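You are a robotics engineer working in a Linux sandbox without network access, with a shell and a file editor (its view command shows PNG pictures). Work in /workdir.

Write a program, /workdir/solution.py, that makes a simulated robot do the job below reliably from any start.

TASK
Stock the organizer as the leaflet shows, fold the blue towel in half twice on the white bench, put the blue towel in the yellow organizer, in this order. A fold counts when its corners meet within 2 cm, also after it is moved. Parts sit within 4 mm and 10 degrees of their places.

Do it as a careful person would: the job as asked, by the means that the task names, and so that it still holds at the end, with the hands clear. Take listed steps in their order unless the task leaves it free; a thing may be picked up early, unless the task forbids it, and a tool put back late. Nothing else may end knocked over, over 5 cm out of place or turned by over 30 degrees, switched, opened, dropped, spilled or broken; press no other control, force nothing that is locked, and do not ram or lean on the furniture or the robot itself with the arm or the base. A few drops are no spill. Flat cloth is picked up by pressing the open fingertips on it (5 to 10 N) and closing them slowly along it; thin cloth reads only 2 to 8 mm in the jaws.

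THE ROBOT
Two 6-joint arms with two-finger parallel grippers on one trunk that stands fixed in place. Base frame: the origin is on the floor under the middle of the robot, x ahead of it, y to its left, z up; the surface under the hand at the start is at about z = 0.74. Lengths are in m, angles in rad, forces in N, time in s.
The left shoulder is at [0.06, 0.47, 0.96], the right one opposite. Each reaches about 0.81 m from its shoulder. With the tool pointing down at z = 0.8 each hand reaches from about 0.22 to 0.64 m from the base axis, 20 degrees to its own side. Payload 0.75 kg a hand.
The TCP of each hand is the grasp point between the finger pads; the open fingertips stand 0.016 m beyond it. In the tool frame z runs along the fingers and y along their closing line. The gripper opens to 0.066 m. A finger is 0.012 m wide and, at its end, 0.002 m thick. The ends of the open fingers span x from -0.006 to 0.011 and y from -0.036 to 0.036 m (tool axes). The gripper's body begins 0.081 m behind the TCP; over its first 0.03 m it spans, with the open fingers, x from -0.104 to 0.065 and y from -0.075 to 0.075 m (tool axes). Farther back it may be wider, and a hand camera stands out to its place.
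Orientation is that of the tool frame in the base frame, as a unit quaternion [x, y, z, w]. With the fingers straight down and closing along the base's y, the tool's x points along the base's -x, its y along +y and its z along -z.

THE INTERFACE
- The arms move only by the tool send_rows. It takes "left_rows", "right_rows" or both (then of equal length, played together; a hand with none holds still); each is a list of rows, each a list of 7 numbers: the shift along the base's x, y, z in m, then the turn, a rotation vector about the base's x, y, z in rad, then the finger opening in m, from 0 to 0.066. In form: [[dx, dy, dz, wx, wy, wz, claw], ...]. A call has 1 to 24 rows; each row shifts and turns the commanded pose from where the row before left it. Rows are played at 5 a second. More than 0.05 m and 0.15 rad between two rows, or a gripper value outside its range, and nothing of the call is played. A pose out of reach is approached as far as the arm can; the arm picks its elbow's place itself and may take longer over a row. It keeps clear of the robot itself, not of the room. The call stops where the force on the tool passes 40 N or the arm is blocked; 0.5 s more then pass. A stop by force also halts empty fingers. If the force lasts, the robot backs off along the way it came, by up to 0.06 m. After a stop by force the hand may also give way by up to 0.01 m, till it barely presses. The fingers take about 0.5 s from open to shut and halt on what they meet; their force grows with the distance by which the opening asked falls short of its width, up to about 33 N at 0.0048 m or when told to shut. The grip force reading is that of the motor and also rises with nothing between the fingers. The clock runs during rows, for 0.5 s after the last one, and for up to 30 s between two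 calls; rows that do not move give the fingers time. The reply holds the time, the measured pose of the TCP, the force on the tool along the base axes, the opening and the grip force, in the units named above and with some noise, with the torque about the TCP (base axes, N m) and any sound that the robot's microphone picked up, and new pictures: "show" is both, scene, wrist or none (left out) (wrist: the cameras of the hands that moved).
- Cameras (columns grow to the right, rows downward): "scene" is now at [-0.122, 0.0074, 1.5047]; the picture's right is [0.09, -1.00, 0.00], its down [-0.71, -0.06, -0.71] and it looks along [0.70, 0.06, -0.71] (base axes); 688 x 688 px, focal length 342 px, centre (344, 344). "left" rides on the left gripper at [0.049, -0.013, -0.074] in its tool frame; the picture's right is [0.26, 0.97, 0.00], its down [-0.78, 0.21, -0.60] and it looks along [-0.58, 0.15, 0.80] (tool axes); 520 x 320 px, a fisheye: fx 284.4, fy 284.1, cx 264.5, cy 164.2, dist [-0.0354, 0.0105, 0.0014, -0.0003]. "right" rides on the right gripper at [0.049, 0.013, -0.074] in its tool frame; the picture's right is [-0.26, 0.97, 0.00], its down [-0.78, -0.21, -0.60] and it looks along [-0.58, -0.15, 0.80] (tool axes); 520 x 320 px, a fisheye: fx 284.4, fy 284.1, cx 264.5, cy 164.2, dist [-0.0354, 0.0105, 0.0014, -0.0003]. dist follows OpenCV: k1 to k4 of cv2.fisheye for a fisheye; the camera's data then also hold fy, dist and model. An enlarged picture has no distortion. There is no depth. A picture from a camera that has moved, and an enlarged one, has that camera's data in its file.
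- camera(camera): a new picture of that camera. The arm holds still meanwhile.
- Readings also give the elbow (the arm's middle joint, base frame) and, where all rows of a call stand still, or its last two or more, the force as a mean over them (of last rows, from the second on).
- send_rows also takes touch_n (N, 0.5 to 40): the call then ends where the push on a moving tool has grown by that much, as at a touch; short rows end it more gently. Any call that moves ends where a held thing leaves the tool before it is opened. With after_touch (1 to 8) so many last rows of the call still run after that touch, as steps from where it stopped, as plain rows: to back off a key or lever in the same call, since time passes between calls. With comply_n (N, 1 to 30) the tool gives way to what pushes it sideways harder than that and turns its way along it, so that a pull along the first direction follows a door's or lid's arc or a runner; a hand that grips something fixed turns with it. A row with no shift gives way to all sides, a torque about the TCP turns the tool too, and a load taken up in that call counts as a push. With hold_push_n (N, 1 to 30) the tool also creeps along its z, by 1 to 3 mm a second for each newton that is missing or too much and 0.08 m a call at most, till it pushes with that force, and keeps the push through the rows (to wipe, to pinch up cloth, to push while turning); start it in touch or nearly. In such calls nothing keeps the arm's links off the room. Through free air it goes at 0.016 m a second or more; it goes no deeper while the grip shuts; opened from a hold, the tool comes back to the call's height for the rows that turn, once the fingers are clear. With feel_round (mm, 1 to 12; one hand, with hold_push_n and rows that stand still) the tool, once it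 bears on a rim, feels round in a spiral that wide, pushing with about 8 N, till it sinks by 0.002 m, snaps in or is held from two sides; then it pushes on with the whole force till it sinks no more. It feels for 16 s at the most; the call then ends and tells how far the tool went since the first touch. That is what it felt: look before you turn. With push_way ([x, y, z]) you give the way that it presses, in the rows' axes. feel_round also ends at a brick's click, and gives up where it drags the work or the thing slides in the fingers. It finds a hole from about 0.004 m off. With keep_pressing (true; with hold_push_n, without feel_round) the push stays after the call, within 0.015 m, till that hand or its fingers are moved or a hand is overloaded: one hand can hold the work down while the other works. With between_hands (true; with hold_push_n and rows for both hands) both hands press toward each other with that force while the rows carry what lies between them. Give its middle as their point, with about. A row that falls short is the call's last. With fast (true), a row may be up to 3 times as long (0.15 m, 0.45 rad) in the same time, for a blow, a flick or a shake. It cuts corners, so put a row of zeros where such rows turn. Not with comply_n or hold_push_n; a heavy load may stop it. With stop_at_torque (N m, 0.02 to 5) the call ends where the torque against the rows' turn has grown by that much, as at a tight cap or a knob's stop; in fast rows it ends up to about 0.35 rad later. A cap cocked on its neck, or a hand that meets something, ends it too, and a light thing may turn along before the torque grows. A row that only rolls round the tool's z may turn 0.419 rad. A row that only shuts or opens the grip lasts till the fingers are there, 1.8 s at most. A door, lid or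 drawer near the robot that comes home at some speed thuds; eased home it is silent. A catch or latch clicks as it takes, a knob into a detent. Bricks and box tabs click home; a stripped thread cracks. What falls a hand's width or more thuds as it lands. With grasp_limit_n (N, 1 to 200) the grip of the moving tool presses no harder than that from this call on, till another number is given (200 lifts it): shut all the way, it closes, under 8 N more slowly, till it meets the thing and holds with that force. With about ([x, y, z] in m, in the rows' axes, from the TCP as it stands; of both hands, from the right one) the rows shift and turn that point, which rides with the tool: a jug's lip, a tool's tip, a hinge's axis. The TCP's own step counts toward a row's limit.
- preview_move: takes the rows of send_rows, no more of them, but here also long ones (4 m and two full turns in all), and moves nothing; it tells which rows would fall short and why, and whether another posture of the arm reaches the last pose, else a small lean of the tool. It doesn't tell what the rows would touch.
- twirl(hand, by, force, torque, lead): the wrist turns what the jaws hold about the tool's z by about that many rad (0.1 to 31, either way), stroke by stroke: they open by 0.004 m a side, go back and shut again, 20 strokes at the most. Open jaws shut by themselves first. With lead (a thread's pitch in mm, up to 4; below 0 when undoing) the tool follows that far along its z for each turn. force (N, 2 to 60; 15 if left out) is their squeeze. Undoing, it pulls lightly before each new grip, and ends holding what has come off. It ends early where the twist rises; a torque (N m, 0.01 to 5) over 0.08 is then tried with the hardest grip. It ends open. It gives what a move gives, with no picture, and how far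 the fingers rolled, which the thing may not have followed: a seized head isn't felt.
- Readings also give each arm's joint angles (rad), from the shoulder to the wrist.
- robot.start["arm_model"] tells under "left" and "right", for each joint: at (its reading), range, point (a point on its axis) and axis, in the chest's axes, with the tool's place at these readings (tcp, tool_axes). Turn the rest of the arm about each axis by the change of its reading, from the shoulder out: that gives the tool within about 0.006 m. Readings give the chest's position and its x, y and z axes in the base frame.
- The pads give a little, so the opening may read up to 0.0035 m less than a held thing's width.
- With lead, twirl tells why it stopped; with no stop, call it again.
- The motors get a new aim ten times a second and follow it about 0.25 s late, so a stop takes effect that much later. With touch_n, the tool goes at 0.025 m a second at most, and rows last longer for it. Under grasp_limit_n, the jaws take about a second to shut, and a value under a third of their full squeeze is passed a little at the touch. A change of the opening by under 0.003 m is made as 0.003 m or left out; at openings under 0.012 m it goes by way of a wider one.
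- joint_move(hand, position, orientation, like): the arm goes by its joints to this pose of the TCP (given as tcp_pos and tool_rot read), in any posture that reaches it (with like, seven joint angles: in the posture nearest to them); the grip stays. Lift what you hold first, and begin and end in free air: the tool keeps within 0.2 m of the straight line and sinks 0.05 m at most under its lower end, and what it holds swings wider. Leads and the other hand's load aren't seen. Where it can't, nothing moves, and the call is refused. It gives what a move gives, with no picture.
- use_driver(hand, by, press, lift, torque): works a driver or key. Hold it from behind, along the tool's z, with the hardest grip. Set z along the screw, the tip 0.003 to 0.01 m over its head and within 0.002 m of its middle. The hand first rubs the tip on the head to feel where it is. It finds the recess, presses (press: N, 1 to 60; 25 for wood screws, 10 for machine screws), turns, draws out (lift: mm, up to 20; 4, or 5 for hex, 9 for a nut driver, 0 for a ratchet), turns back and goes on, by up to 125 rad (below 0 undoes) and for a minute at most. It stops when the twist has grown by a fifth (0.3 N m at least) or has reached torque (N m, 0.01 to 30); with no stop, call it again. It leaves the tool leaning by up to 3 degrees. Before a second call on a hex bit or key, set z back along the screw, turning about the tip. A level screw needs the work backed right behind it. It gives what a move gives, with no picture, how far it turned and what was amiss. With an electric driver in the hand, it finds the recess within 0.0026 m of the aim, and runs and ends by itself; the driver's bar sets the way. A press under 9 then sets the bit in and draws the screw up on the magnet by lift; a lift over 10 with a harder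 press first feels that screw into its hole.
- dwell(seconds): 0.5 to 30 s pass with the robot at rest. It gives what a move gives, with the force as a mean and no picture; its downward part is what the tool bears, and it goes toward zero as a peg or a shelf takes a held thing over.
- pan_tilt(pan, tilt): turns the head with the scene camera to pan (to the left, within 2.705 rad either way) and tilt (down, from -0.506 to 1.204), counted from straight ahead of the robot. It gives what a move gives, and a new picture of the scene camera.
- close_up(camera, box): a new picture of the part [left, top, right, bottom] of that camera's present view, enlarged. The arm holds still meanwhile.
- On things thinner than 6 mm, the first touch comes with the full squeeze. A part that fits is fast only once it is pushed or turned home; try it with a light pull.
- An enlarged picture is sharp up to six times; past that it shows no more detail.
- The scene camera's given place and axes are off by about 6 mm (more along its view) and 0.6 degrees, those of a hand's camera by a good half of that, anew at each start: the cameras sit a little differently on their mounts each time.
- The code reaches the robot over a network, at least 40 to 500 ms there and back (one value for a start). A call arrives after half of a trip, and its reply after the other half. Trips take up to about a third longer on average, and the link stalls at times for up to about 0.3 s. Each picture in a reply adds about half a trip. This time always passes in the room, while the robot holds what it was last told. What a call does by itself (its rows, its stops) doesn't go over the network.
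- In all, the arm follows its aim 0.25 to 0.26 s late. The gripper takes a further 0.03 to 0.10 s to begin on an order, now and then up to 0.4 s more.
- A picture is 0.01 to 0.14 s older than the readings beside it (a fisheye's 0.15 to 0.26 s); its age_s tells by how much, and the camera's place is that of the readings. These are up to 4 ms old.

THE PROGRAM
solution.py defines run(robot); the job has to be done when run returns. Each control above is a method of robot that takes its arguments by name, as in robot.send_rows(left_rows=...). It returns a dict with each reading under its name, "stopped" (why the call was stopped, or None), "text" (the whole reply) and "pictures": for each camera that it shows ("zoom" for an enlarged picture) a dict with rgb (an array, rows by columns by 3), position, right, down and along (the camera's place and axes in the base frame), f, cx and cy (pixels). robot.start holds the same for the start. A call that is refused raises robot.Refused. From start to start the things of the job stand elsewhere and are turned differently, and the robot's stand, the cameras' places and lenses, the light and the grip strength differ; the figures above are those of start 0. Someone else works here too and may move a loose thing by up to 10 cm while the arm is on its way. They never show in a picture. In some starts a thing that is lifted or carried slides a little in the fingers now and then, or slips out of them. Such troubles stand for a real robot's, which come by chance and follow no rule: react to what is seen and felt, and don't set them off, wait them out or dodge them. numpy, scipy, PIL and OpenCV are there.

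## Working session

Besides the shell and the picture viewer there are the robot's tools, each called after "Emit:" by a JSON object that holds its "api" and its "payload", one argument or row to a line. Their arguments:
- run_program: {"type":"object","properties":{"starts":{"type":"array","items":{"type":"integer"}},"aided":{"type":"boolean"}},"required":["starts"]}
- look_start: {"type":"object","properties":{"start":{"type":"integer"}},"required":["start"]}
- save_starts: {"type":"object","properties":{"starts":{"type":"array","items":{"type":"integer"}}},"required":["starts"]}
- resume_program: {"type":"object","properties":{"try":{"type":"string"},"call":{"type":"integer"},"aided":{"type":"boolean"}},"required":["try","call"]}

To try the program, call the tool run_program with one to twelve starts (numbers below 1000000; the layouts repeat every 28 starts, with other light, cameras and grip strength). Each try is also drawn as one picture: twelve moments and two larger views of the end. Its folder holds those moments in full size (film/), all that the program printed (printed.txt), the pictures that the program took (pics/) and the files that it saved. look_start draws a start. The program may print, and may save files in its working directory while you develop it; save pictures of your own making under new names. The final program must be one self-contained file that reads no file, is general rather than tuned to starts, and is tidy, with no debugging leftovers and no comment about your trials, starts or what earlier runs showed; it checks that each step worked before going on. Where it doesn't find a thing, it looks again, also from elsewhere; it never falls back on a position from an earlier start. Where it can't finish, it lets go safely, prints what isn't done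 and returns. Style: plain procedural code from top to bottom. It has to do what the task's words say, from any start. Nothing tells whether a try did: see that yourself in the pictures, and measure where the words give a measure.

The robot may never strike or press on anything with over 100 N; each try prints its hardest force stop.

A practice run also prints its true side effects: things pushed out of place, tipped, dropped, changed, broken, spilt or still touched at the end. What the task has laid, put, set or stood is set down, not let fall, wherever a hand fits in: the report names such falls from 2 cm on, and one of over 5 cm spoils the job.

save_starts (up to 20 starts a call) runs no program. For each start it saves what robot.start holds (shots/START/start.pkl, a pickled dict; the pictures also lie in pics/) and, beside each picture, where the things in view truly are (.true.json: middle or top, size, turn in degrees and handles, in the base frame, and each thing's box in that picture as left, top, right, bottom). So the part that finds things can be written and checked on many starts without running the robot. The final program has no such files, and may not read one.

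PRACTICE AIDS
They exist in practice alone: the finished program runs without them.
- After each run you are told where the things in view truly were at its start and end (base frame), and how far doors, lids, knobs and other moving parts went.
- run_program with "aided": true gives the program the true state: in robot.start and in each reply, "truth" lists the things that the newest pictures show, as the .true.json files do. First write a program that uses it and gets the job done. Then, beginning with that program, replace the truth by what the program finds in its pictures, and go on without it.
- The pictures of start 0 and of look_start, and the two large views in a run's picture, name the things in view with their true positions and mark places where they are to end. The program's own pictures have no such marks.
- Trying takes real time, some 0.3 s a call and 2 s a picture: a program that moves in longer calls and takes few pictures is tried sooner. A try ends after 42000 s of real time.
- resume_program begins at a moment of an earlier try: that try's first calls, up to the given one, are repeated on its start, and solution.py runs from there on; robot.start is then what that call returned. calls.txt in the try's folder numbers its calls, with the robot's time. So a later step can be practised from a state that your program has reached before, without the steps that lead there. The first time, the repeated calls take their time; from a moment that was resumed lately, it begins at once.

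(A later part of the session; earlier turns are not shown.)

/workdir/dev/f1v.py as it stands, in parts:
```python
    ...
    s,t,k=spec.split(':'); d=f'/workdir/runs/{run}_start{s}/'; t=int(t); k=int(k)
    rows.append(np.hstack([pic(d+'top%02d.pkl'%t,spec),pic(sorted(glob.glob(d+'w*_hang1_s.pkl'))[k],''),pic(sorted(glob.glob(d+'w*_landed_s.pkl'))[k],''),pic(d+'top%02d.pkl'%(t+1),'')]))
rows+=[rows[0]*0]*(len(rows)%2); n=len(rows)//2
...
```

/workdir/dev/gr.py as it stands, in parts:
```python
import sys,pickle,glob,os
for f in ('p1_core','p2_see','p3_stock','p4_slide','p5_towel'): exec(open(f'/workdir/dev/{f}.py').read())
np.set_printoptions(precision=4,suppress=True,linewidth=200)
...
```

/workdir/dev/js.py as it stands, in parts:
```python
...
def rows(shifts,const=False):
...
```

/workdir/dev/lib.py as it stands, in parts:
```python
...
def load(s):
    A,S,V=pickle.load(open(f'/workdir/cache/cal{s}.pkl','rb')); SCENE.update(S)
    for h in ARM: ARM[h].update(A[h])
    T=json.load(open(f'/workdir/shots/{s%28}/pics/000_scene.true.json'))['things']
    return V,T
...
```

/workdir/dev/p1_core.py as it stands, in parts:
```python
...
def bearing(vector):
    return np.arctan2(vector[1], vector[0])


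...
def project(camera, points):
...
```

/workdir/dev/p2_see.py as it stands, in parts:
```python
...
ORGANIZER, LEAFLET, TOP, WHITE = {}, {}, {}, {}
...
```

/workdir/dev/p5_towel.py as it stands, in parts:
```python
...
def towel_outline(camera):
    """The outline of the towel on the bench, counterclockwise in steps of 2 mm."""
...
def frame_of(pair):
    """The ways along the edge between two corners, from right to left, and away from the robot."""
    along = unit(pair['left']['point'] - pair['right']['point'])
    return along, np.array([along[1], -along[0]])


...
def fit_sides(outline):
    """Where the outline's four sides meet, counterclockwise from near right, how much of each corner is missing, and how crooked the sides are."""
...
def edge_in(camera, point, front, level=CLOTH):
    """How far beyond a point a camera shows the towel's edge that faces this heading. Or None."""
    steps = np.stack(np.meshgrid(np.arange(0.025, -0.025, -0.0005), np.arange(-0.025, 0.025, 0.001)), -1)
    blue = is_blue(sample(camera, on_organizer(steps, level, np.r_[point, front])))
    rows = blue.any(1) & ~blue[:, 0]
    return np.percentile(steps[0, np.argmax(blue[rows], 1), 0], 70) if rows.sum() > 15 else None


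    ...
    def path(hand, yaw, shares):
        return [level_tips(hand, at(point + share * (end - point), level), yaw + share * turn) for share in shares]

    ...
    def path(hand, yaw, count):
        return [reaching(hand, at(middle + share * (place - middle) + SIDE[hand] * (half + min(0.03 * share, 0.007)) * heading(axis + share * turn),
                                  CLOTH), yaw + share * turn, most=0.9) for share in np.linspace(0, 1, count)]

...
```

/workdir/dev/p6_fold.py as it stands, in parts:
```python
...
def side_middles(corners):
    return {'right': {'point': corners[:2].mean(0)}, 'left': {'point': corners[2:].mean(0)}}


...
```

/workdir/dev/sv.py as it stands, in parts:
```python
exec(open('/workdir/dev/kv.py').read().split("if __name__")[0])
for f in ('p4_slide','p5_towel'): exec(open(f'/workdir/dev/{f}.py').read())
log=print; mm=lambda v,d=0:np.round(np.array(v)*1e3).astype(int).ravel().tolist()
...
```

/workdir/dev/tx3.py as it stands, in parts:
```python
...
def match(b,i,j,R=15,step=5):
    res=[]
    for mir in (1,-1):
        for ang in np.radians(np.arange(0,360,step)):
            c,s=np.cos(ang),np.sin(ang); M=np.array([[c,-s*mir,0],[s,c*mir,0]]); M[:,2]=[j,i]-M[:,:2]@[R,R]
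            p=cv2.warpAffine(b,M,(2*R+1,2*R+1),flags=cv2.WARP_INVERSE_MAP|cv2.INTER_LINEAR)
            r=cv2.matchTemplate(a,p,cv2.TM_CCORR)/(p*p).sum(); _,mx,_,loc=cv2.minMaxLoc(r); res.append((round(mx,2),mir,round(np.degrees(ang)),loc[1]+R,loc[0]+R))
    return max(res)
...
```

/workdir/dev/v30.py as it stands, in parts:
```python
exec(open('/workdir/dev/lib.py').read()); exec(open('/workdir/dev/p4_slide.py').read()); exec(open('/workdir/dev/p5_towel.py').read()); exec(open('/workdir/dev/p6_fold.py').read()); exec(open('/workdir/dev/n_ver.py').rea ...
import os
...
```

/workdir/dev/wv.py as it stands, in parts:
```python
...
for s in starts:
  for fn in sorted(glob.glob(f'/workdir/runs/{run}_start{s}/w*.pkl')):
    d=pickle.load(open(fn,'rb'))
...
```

```bash
cd /workdir; cat dev/mm.py dev/x_resume.py dev/x_par.py; ls runs/117_start15 | head -150 | tr '\n' ' '
```

```text
import os
# mm.py RUN cols size pattern... : montage of raw dumps, e.g. 0:hang_s 4:half:1
import sys,glob,pickle,cv2,numpy as np
sys.path.insert(0,'/workdir/dev')
exec(open('/workdir/dev/p1_core.py').read())
run,cols,size=sys.argv[1],int(sys.argv[2]),int(sys.argv[3]); ims=[]
for spec in sys.argv[4:]:
    s,tag,*k=spec.split(':'); F=sorted(glob.glob(f'/workdir/runs/{run}_start{s}/w*_{tag}.pkl')) if not tag.isdigit() else [f'/workdir/runs/{run}_start{s}/top{int(tag):02d}.pkl']
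    for i,f in enumerate(F):
        if k and str(i) not in k[0].split(','): continue
        D=pickle.load(open(f,'rb')); c=D['cam']; im=c['rgb'][...,::-1].copy(); sc=size/max(im.shape[:2])
        im=cv2.resize(im,None,fx=sc,fy=sc,interpolation=cv2.INTER_AREA)
        if D.get('tc') is not None:
            for j,p in enumerate(D['tc']):
                u=tuple(int(v) for v in project(c,p)*sc); cv2.circle(im,u,2,(0,0,255),1); cv2.putText(im,str(j),(u[0]+3,u[1]),0,0.4,(0,0,255),1)
        cv2.putText(im,f'{s} {tag} {i}',(3,14),0,0.5,(0,255,0),1); ims.append(im)
H=max(i.shape[0] for i in ims); ims=[cv2.copyMakeBorder(i,0,H-i.shape[0],0,size-i.shape[1],0) for i in ims]
ims+=[ims[0]*0]*(-len(ims)%cols)
cv2.imwrite('/workdir/view/a.png',np.vstack([np.hstack(ims[i:i+cols]) for i in range(0,len(ims),cols)]))

def resumed(robot, dumpfile):
    note(robot.start); note(robot.dwell(seconds=0.5))
    A,S,V=pickle.load(open('/workdir/cache/cal%d.pkl'%start_no(),'rb')); SCENE.update(S)
    for h in ARM: ARM[h]['error']=A[h]['error']; ARM[h]['fingers']=A[h]['fingers']; ARM[h]['grip']=min(ARM[h]['width'],OPEN)
    SCENE['picture']=note(robot.camera(camera='scene'))['pictures']['scene']
    D=pickle.load(open('/workdir/runs/'+dumpfile,'rb')); TOP.update(D['top']); ORGANIZER.update(D['org']); LEAFLET.update(D['leaf'])
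    WHITE.update(scene=white_of(SCENE['bench']), left=white_of(V['left']), right=white_of(V['right']))
    OFFS.append((D['tc'][0]-np.array(D['truth']['own_corners'])[0])[:2]); TOWEL['middle']=D['tc'].mean(0)[:2]
    for n in NIPPLES: n.update(state='seated', middle=seat_of(n), axis=UP)
    TOP['towel'] = False; TOP['heights'] = widened(height_map(), 0.012)
def peek(robot, tag, hands=(), half=0.2, at_=None):
    p = np.mean([tcp(h)[0] for h in hands], 0) - [0, 0, 0.03] if at_ is None else at_
    dump(scene_zoom(robot, p, half), tag + '_s')
    for h in hands: dump(hand_view(robot, h), tag + '_' + h[0])
    log('  ', tag, mm(tc()) if 'blue towel' in TRUTH else '', [ARM[h]['width'] for h in hands], true_gaps())
def tell(robot, corner, tag, hands):
    def rel(p): return str(mm((p[:2] - corner[:2]) @ rot_z(corner[2])[:2, :2]) + mm(p[2] - BENCH)).replace(' ', '')
    dump(scene_zoom(robot, on_organizer((-0.06, -0.07), CLOTH + 0.02, corner), 0.17), tag + '_s')
    for h in hands: dump(hand_view(robot, h), tag + '_' + h[0])
    log('      ' + tag, *[rel(tips(h)) for h in ARM if 'tip' in ARM[h]], '|', *[rel(p) for p in (tc() if 'blue towel' in TRUTH else [])])
def spread4():
    if 'blue towel' not in TRUTH: return ''
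    T = tc(); return 'MAX %d' % (1e3 * norm(T[:, None] - T).max())
def from_above(robot, outline, tag, hand='left'):
    middle = at(box_of(outline)[0], CLOTH); yaw = bearing(middle - SHOULDER[hand]); axes = tool(yaw, -0.3)
    mount = ARM[hand]['camera']; position = middle + [0, 0, 0.27] - 0.08 * at(heading(yaw), 0) - axes @ mount['pos']
    while not reaches(hand, position, axes) and position[0] > 0.2:
        position = position - 0.01 * at(heading(yaw), 0); axes = rot(-0.035 * at(heading(yaw + np.pi / 2), 0)) @ axes
    move(robot, hand, position, axes, 0.048, grip=OPEN); dump(hand_view(robot, hand), tag + '_above')
def look_away(robot): robot.pan_tilt(pan=0.0, tilt=-0.5)
def corner_dumps(robot, tag):
    if 'blue towel' not in TRUTH: return
    T = tc(); done = []
    for p in T[np.argsort(T[:, 2])]:
        if any(norm(p - q) < 0.1 for q in done): continue
        done.append(p); dump(scene_zoom(robot, at(p[:2] + 0.02 * unit(TOWEL['middle'] - p[:2]), CLOTH), 0.065), tag)
def pair_gap():
    T = tc(); D = norm(T[:, None] - T) + np.eye(4); return D.min(1).max()
def inspect(robot, point, inward, tag, hands, side=False):
    for hand in hands:
        mount = ARM[hand]['camera']; P = at(point + 0.012 * heading(inward), CLOTH + 0.004); out = bearing(P - SHOULDER[hand]); opts = []
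        for yaw in out + np.arange(-2.2, 2.21, 0.2):
            for lean in np.arange(-0.3, 0.71, 0.1):
                axes = tool(yaw, lean); pos = P - axes @ (mount['pos'] + 0.155 * rays(mount, np.array([264., 85])))
                if reaches(hand, pos, axes, 0.57) and pos[2] > BENCH + 0.06: opts.append((0.3 * abs(wrap(yaw - inward)) + abs(lean + 0.1), pos, axes))
        if not opts: continue
        _, pos, axes = min(opts, key=lambda o: o[0])
        move_through(robot, hand, [(at(pos, 0.9), axes), (pos, axes)], 0.048, grip=OPEN); dump(hand_view(robot, hand), tag + '_top')
        for k, (yaw, lean) in enumerate(((inward + 0.5, 0.85), (inward, 0.5)) if side else ()):
            axes = tool(yaw, lean); pos = at(point - 0.03 * heading(yaw), BENCH + 0.04)
            if reaches(hand, pos, axes): move(robot, hand, pos, axes, 0.048); dump(hand_view(robot, hand), tag + '_low%d' % k)
            else: log('   no low view', k)
        return

VAR = ['']; PAR = dict(in1=(0.016, 0.016), in2=(0.02, 0.02), near1=(0.001, 0.001), near2=(0.001, -0.004), push1=12, push2=15, pr=19, in3=0.016, taut=(0.01, 0.003))
def pop():
    Q = json.load(open('/workdir/dev/queue.json'))
    if 'mock' not in os.getcwd(): json.dump(Q[1:], open('/workdir/dev/queue.json', 'w'))
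    return Q[int(os.environ.get('V', 0))]
def show(robot, tag):
    outline = look_at_towel(robot); snap(tag); log(tag, spread4(), true_gaps(), box_of(outline)); return outline
calls.txt film film.png log.txt pics printed.txt solution.py top00.pkl top00.png top01.pkl top01.png top02.pkl top02.png top03.pkl top03.png top04.pkl top04.png top05.pkl top05.png top06.pkl top06.png top07.pkl top07.png top08.pkl top08.png top09.pkl top09.png top10.pkl top10.png top11.pkl top11.png top12.pkl top12.png top13.pkl top13.png top14.pkl top14.png top15.pkl top15.png top16.pkl top16.png top17.pkl top17.png top18.pkl top18.png top19.pkl top19.png top20.pkl top20.png top21.pkl top21.png top22.pkl top22.png top23.pkl top23.png w000_gap_s.pkl w001_laid_s.pkl w002_side_l.pkl w003_side_r.pkl w004_pinched_s.pkl w005_hang_s.pkl w006_gap_s.pkl w007_landed_s.pkl w008_stack.pkl w009_stack.pkl w010_side_l.pkl w011_side_r.pkl w012_seed_s.pkl w013_seed_l.pkl w014_seed_r.pkl w015_pinched_s.pkl w016_pinched_l.pkl w017_pinched_r.pkl w018_hang_s.pkl w019_gap_s.pkl w020_landed_s.pkl w021_stack.pkl w022_T1_s.pkl w023_T1_r.pkl w024_T3_s.pkl w025_T3_r.pkl w026_stack.pkl w027_gap_s.pkl w028_laid_s.pkl w029_gap_s.pkl w030_laid_s.pkl w031_gap_s.pkl w032_laid_s.pkl w033_side_l.pkl w034_side_r.pkl w035_pinched_s.pkl w036_hang_s.pkl w037_gap_s.pkl w038_landed_s.pkl w039_stack.pkl w040_stack.pkl w041_side_l.pkl w042_side_r.pkl w043_seed_s.pkl w044_seed_l.pkl w045_seed_r.pkl w046_pinched_s.pkl w047_pinched_l.pkl w048_pinched_r.pkl w049_hang_s.pkl w050_gap_s.pkl w051_landed_s.pkl w052_gap_s.pkl w053_laid_s.pkl w054_side_l.pkl w055_side_r.pkl w056_pinched_s.pkl w057_hang_s.pkl w058_gap_s.pkl w059_landed_s.pkl w060_stack.pkl w061_gap_s.pkl w062_laid_s.pkl 
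```

```bash
cd /workdir; cat > dev/f2v.py <<'E'
# f2v.py RUN size start:k ... : the k-th second fold of a start: seed, pinched, hang, gap, landed
import sys,glob,pickle,cv2,numpy as np,os
exec(open('/workdir/dev/p1_core.py').read())
run,size=sys.argv[1],int(sys.argv[2]); rows=[]
TAGS=os.environ.get('T','seed_s pinched_s pinched_l pinched_r hang_s landed_s').split()
for spec in sys.argv[3:]:
    s,k=spec.split(':'); F=sorted(glob.glob(f'/workdir/runs/{run}_start{s}/w*.pkl')); names=[os.path.basename(f)[5:-4] for f in F]
    i=[j for j,n in enumerate(names) if n=='pinched_l'][int(k)]; i=max(j for j in range(i) if names[j]=='seed_s'); ims=[]
    for tag in TAGS:
        j=names.index(tag,i); D=pickle.load(open(F[j],'rb')); c=D['cam']; im=c['rgb'][...,::-1].copy(); sc=size/max(im.shape[:2])
        im=cv2.resize(im,None,fx=sc,fy=sc,interpolation=cv2.INTER_AREA)
        for n,p in enumerate(D['tc']):
            u=tuple(int(v) for v in project(c,p)*sc); cv2.circle(im,u,2,(0,0,255),1); cv2.putText(im,str(n),(u[0]+3,u[1]),0,0.4,(0,0,255),1)
        cv2.putText(im,f'{spec} {tag}',(3,14),0,0.5,(0,255,0),1); ims.append(cv2.copyMakeBorder(im,0,size-im.shape[0],0,size-im.shape[1],0))
    rows.append(np.hstack(ims))
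cv2.imwrite('/workdir/view/a.png',np.vstack(rows))
E
T="seed_s pinched_s hang_s gap_s landed_s" python3 dev/f2v.py 117 380 10:0 15:1 16:1 25:0 22:1
```

```text
(no output)
```

View /workdir/view/a.png

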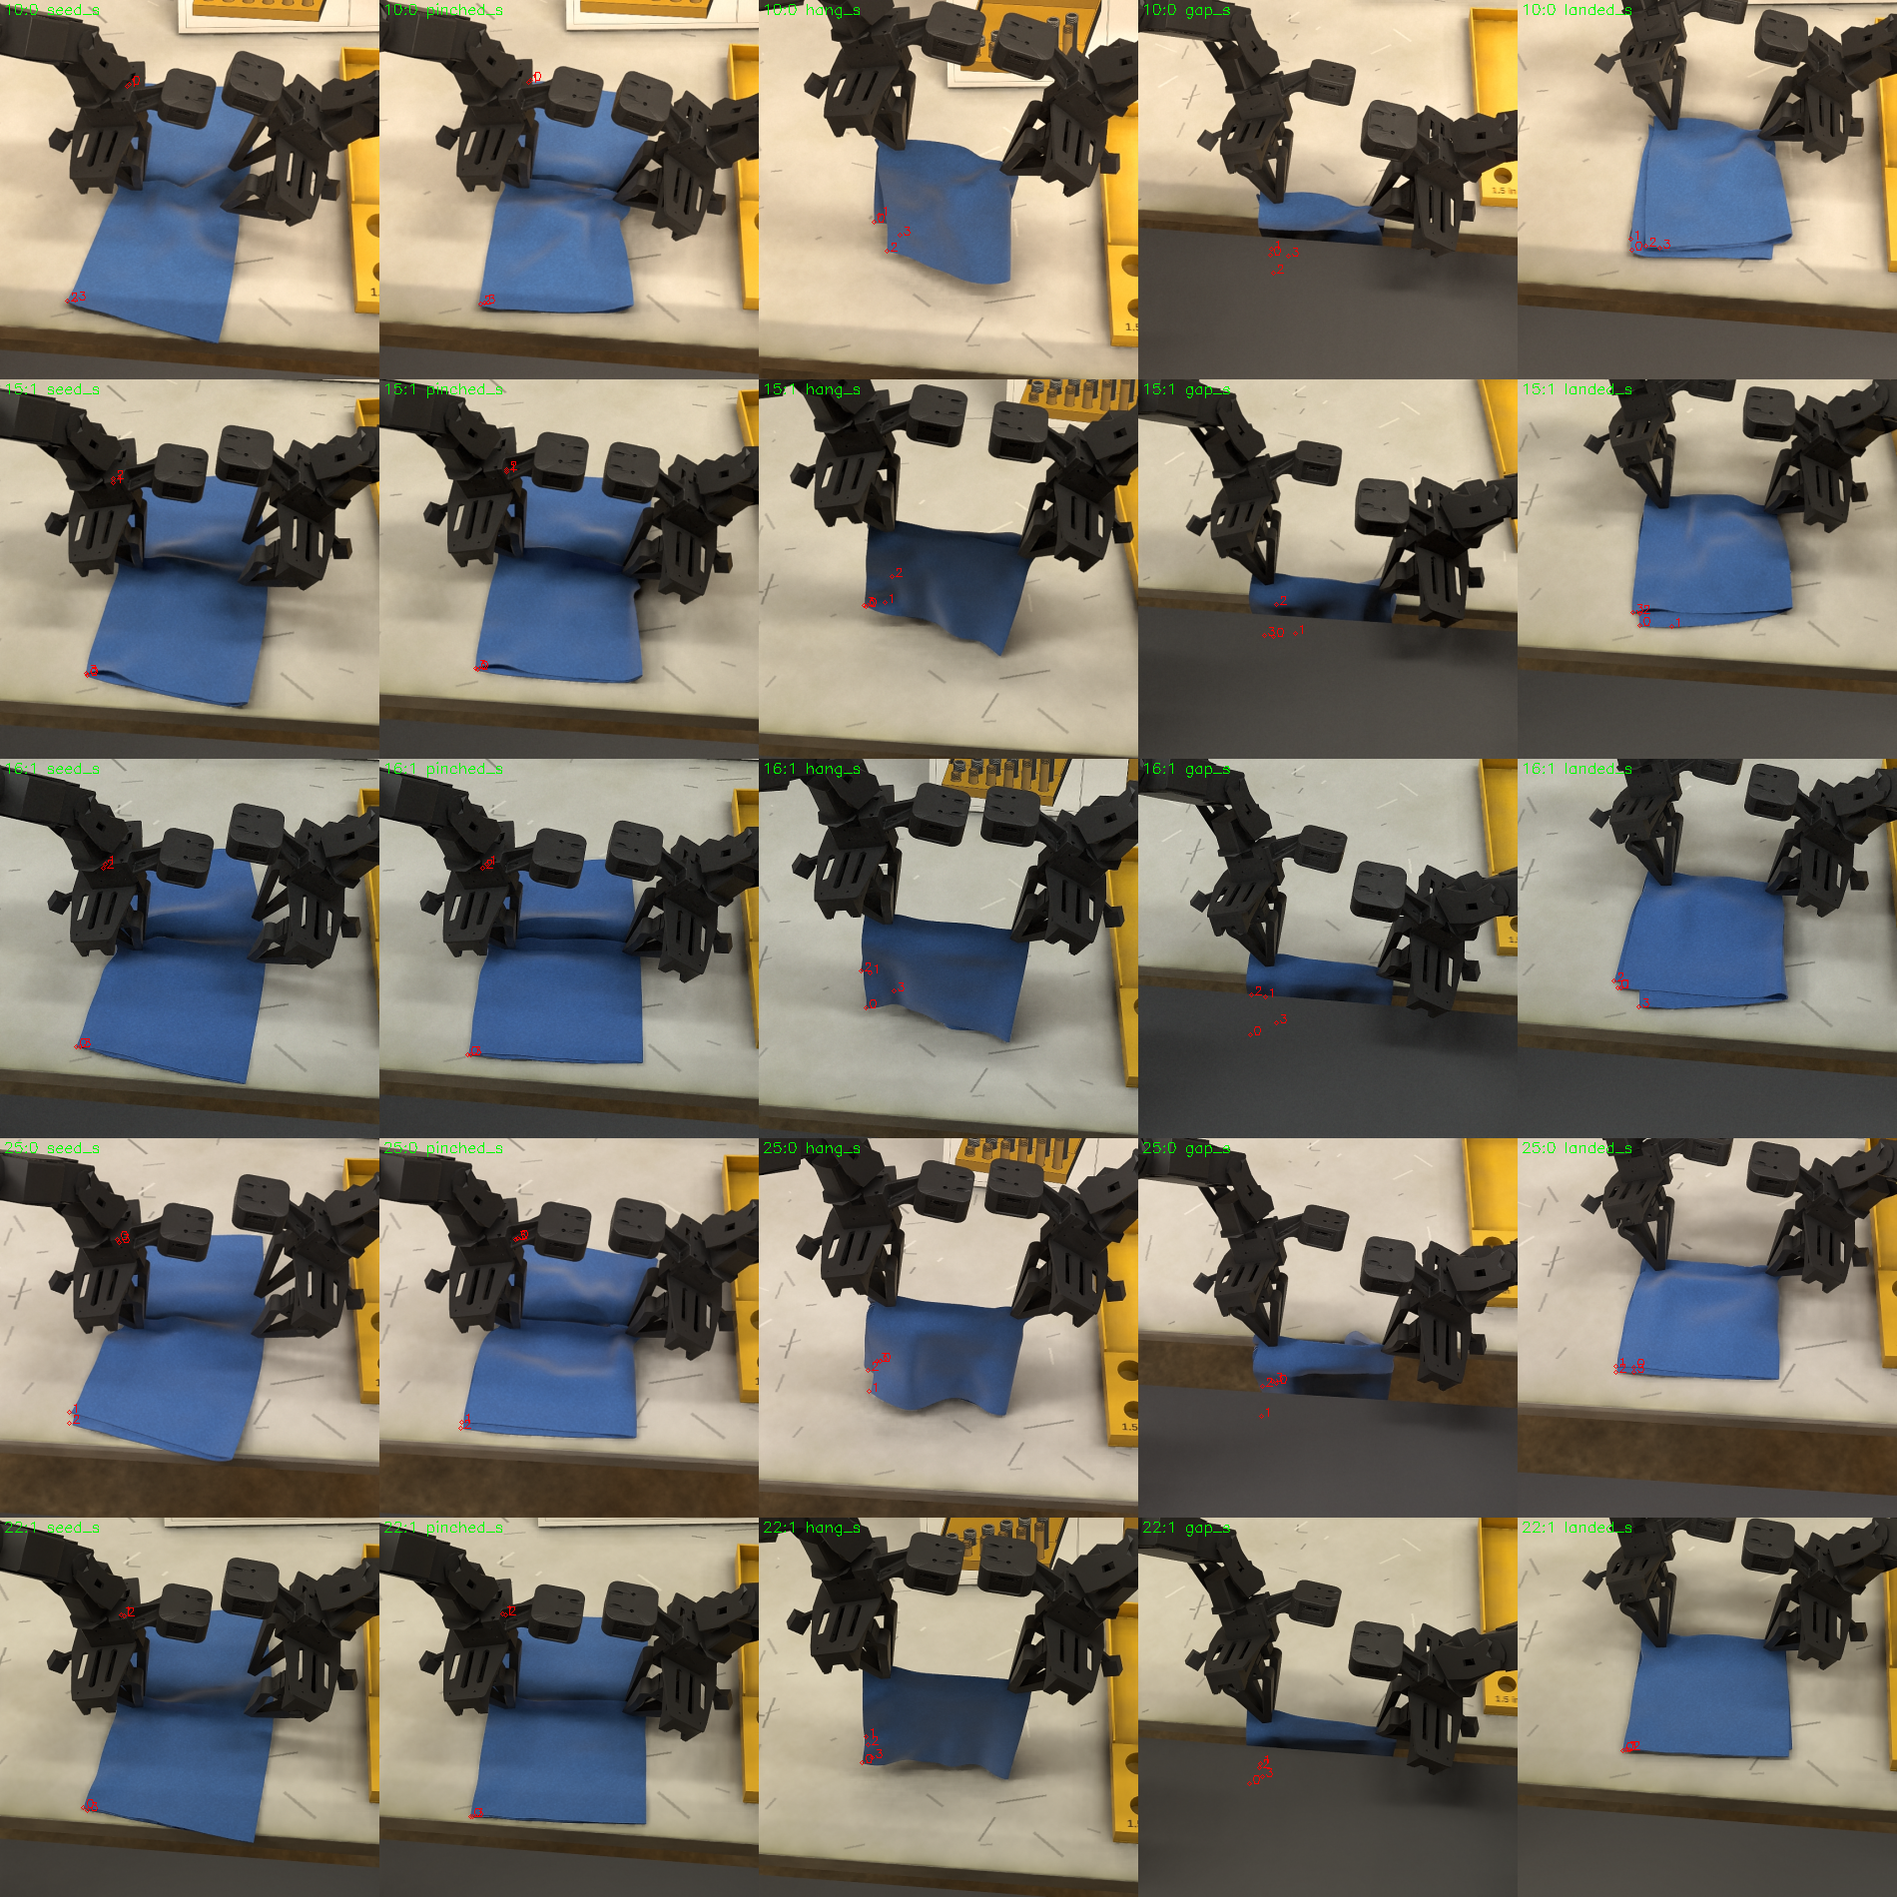

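```bash
cd /workdir
cat > dev/s2.py <<'E'
import sys,glob,pickle,os,re
for p in ('p1_core','p2_see','p3_stock','p4_slide'): exec(open(f'/workdir/dev/{p}.py').read())
def log(*a): pass
def mm(v): return (np.asarray(v)*1e3).round().astype(int).tolist()
exec(open('/workdir/dev/p5_towel.py').read()); exec(open('/workdir/dev/p6_fold.py').read())
for s in (5,10,11,15,16,17,20,22,25):
    d=f'/workdir/runs/117_start{s}/'; L=open(d+'log.txt').read().split('\n'); seeds=sorted(glob.glob(d+'w*_seed_s.pkl')); k=0
    for i,l in enumerate(L):
        if ' TOP ' in l: top=int(l.split()[2]); first=True
        if re.match(r'\d+ +seed ',l):
            T=pickle.load(open(d+'top%02d.pkl'%top,'rb')); TOP.update(T['top']); c=fit_sides(towel_outline(T['cam']))[0]
            D=pickle.load(open(seeds[k],'rb')); k+=1
            pair=side_middles(c); along,ahead=frame_of(pair); P=c[3]-0.03*along
            e0=edge_in(T['cam'],P+0.008*ahead,bearing(-ahead)); e=edge_in(D['cam'],P+0.008*ahead,bearing(-ahead))
            print(s,top,first,mm(e0-0.008),e is not None and mm(e-0.008),L[i+1][4:].strip()); first=False
E
python3 dev/s2.py
```

```text
5 6 True 0 -6 low 317 top 282 near[13,19,-7] far[-22,3,0] 0.003
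10 4 True 1 -14 low 287 top 286 near[3,2,2] far[2,2,2] 0.0029
10 4 False 1 -16 low 286 top 285 near[3,2,2] far[2,2,3] 0.0024
10 12 True 1 -15 low 286 top 285 near[-3,7,4] far[-4,2,0] 0.0031
10 22 True 1 -16 low 237 top 244 near[-6,-4,0] far[1,-1,-1] 0.0029
10 22 False 1 -17 low 234 top 240 near[-8,-3,0] far[-2,1,-1] 0.0029
11 6 True 0 -13 low 282 top 279 near[-5,-1,8] far[-8,1,0] 0.0057
15 4 True 1 -13 low 288 top 287 near[1,7,3] far[0,3,2] 0.0061
15 16 True 1 -17 low 245 top 241 near[2,2,0] far[-2,-1,10] 0.0034
16 5 True -1 -5 low 313 top 282 near[18,15,0] far[-14,9,0] 0.0035
16 17 True 1 -16 low 248 top 244 near[0,5,1] far[-4,0,3] 0.0024
16 17 False 1 -13 low 227 top 229 near[1,4,1] far[3,-2,3] 0.0066
17 9 True 0 -15 low 240 top 234 near[-2,5,4] far[-8,-7,13] 0.0035
17 20 True 0 -17 low 244 top 234 near[2,2,0] far[-8,-1,11] 0.0035
20 11 True -1 -16 low 287 top 282 near[2,5,5] far[-2,0,6] 0.0035
20 22 True -1 -7 low 312 top 281 near[16,8,10] far[-15,11,8] 0.0024
20 22 False -1 -4 low 314 top 282 near[17,7,10] far[-16,11,7] 0.0042
22 4 True 1 -12 low 248 top 238 near[13,4,1] far[2,2,2] 0.003
22 15 True 0 -17 low 248 top 248 near[1,3,1] far[1,4,1] 0.006
25 4 True 1 -14 low 248 top 239 near[9,3,1] far[0,4,1] 0.0029
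25 4 False 1 -12 low 243 top 234 near[13,3,1] far[4,2,1] 0.0033
25 14 True 1 -7 low 270 top 238 near[17,7,1] far[-15,13,5] 0.0025
25 14 False 1 -11 low 263 top 234 near[11,4,0] far[-18,13,5] 0.0022
25 20 True 0 -15 low 245 top 239 near[-4,3,1] far[-10,-1,2] 0.0032
```

```bash
cd /workdir; grep -A14 "FOLD2" runs/117_start11/log.txt | cut -c1-200 | head -18;  grep -A16 "FOLD2" runs/117_start15/log.txt | cut -c1-200 | head -18; grep -h -E "FOLD2.*True|PUT|IN " runs/117_start{17,22,25}/log.txt | cut -c1-170; python3 dev/mm.py 117 5 390 11:8 11:T1_s 11:T1_r 11:T3_s 11:9 15:6 15:T1_s 15:T1_r 15:T3_s 15:7 22:6 22:T1_s:0 22:T1_r:0 22:T3_s:0 22:7
```

```text
358 FOLD2 MAX 14 0-1[5,9,10] 2-1[1,2,0] 3-1[8,6,0] 0-2[4,7,10] 3-2[7,4,0] 0-3[-3,3,10] True
367     down ([1, -1, 1], [-10, -9, -1])
372    shoved left [2, -9, 3] [-22, -15, -13] [-16.7  12.7  16.1]
378   TURNED 0-1[8,-6,10] 2-1[1,-2,0] 3-1[5,-9,0] 0-2[7,-4,10] 3-2[4,-7,0] 0-3[3,3,10] (array([0.5719, 0.0282]), 0.17320120334625244, 0.16110509634017944, np.float64(1.5769953283732738))
378 TOP 8 staged 0.27 [643, 110, 752, 635, 116, 742, 636, 114, 742, 640, 107, 742]
384    crease -2.0816681711721685e-17
386     down ([1, 6, 3], [16, -9, 8])
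389     rubbed ([579, -34, 746], 0.0084)
390     closed ('right', 0.0068, 'c3[65,144,-6]')
392    T1 [645, 112, 752, 636, 119, 742, 638, 117, 742, 642, 110, 742] [0.0068] 0-1[9,-7,10] 2-1[2,-2,0] 3-1[6,-9,0] 0-2[7,-5,10] 3-2[4,-7,0] 0-3[3,2,10]
398    T3 [657, -217, 761, 656, -151, 747, 656, -152, 745, 654, -159, 745] [0.0027] 0-1[1,-66,14] 0-2[1,-65,16] 1-2[0,1,2] 3-2[-2,-7,0] 0-3[3,-58,16] 1-3[2,8,2]
407 TOP 9 T 0.25 [657, -217, 761, 656, -151, 747, 656, -152, 745, 654, -159, 745]
407 PUT 0-1[1,-66,14] 0-2[1,-65,16] 1-2[0,1,2] 3-2[-2,-7,0] 0-3[3,-58,16] 1-3[2,8,2] (array([ 0.5913, -0.2372]), 0.1733326017856598, 0.16084367036819458, np.float64(1.5313498510447519)) [-6]
407    stack 2 [inf inf]
407 IN True False MAX 67
312 FOLD2 MAX 11 0-1[3,5,1] 0-2[2,3,9] 1-2[-1,-2,8] 0-3[2,3,11] 1-3[-1,-2,10] 2-3[0,0,2] True
320     down ([2, -2, -2], [-4, -3, -4])
324    shoved left [2, -8, 1] [-24, -1, -12] [ 0.6 -3.  16.5]
330   TURNED 0-1[6,-1,1] 0-2[4,-1,8] 1-2[-2,0,7] 0-3[4,-1,11] 1-3[-2,0,10] 2-3[0,0,3] (array([0.5354, 0.0052]), 0.17140436172485352, 0.16195687651634216, np.float64(1.8491480430724587))
330 TOP 6 staged 0.26 [584, 97, 752, 578, 98, 751, 580, 98, 744, 580, 98, 741]
334    crease -0.0033500000000000253
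336     down ([0, 6, 6], [9, -17, 4])
339     rubbed ([559, -53, 742], 0.0037)
340     closed ('right', 0.0037, 'c0[44,139,6]')
341    T1 [598, 84, 749, 577, 95, 752, 580, 98, 744, 580, 98, 741] [0.0037] 1-0[-21,11,3] 0-2[18,-14,5] 1-2[-3,-3,8] 0-3[18,-14,8] 1-3[-3,-3,11] 2-3[0,0,3]
347    T3 [639, -178, 750, 614, -162, 756, 616, -161, 748, 617, -160, 745] [0.0037] 1-0[-25,16,6] 0-2[23,-17,2] 1-2[-2,-1,8] 0-3[22,-18,5] 1-3[-3,-2,11] 2-3[-1,-1,3]
354 TOP 7 T 0.27 [638, -177, 748, 614, -162, 756, 616, -160, 748, 617, -160, 745]
354 PUT 1-0[-24,15,8] 2-0[-22,17,0] 1-2[-2,-2,8] 0-3[21,-17,3] 1-3[-3,-2,11] 2-3[-1,0,3] (array([ 0.5652, -0.2551]), 0.17396247386932373, 0.16538667678833008, np.float64(1.7029064107651555)) [-15]
354    stack 2 [0.025 0.022]
354 IN True False MAX 29
354 LOOK area 0.26
354 TOP 8 shake 0.00 0.27 [638, -177, 748, 614, -162, 756, 616, -160, 748, 617, -160, 745]
--
444 FOLD2 MAX 12 1-0[0,-6,2] 2-0[-1,-5,8] 3-0[8,-1,0] 2-1[-1,1,6] 1-3[-8,-5,2] 2-3[-9,-4,8] True
491 PUT 1-0[-4,2,2] 2-0[-4,1,8] 3-0[-13,4,0] 2-1[0,-1,6] 1-3[9,-2,2] 2-3[9,-3,8] (array([ 0.5412, -0.2358]), 0.17543649673461914, 0.1496380716562271, np.float64(2.9963744
491 IN True True MAX 13
840 FOLD2 MAX 16 0-1[-13,-2,3] 2-1[-15,-4,0] 3-1[-16,-4,1] 0-2[2,2,3] 3-2[-1,0,1] 0-3[3,2,2] True
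888 PUT 0-1[0,5,4] 2-1[0,4,1] 3-1[1,3,3] 0-2[0,1,3] 3-2[1,-1,2] 0-3[-1,2,1] (array([ 0.5416, -0.2444]), 0.18209752440452576, 0.15181833505630493, np.float64(3.10290864085
888 IN True True MAX 6
368 FOLD2 MAX 12 1-0[2,4,6] 2-0[-10,3,2] 3-0[-7,3,1] 1-2[12,1,4] 1-3[9,1,5] 2-3[-3,0,1] True
419 PUT 1-0[0,-2,6] 2-0[-2,12,1] 3-0[0,9,0] 1-2[2,-14,5] 1-3[0,-11,6] 2-3[-2,3,1] (array([ 0.5103, -0.2256]), 0.16877852380275726, 0.15975172817707062, np.float64(0.07214
419 IN True True MAX 14
813 FOLD2 MAX 7 0-1[-4,4,4] 2-1[-1,-2,1] 3-1[-3,1,3] 0-2[-3,6,3] 3-2[-2,3,2] 0-3[-1,3,1] True
865 PUT 0-1[3,7,3] 2-1[-2,2,1] 3-1[2,3,2] 0-2[5,5,2] 3-2[4,1,1] 0-3[1,4,1] (array([ 0.5149, -0.2344]), 0.184963658452034, 0.1529364436864853, np.float64(0.012157698641456
865 IN True True MAX 8
288 FOLD2 MAX 20 1-0[-4,19,2] 2-0[-8,18,0] 3-0[-7,-1,1] 1-2[4,1,2] 3-2[1,-19,1] 1-3[3,20,1] True
335 PUT 1-0[15,-1,4] 2-0[14,3,0] 3-0[2,6,1] 1-2[1,-4,4] 3-2[-12,3,1] 1-3[13,-7,3] (array([ 0.5813, -0.2328]), 0.17590318620204926, 0.15386494994163513, np.float64(3.06536
335 IN True True MAX 15
838 FOLD2 MAX 18 0-1[-11,-2,4] 3-1[-10,-6,1] 0-2[7,0,6] 1-2[18,2,2] 3-2[8,-4,3] 0-3[-1,4,3] True
887 PUT 0-1[0,10,6] 2-1[3,9,2] 3-1[-1,9,3] 0-2[-3,1,4] 3-2[-4,0,1] 0-3[1,1,3] (array([ 0.5778, -0.2356]), 0.17949827015399933, 0.15196658670902252, np.float64(0.126902846
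887 IN True True MAX 11
```

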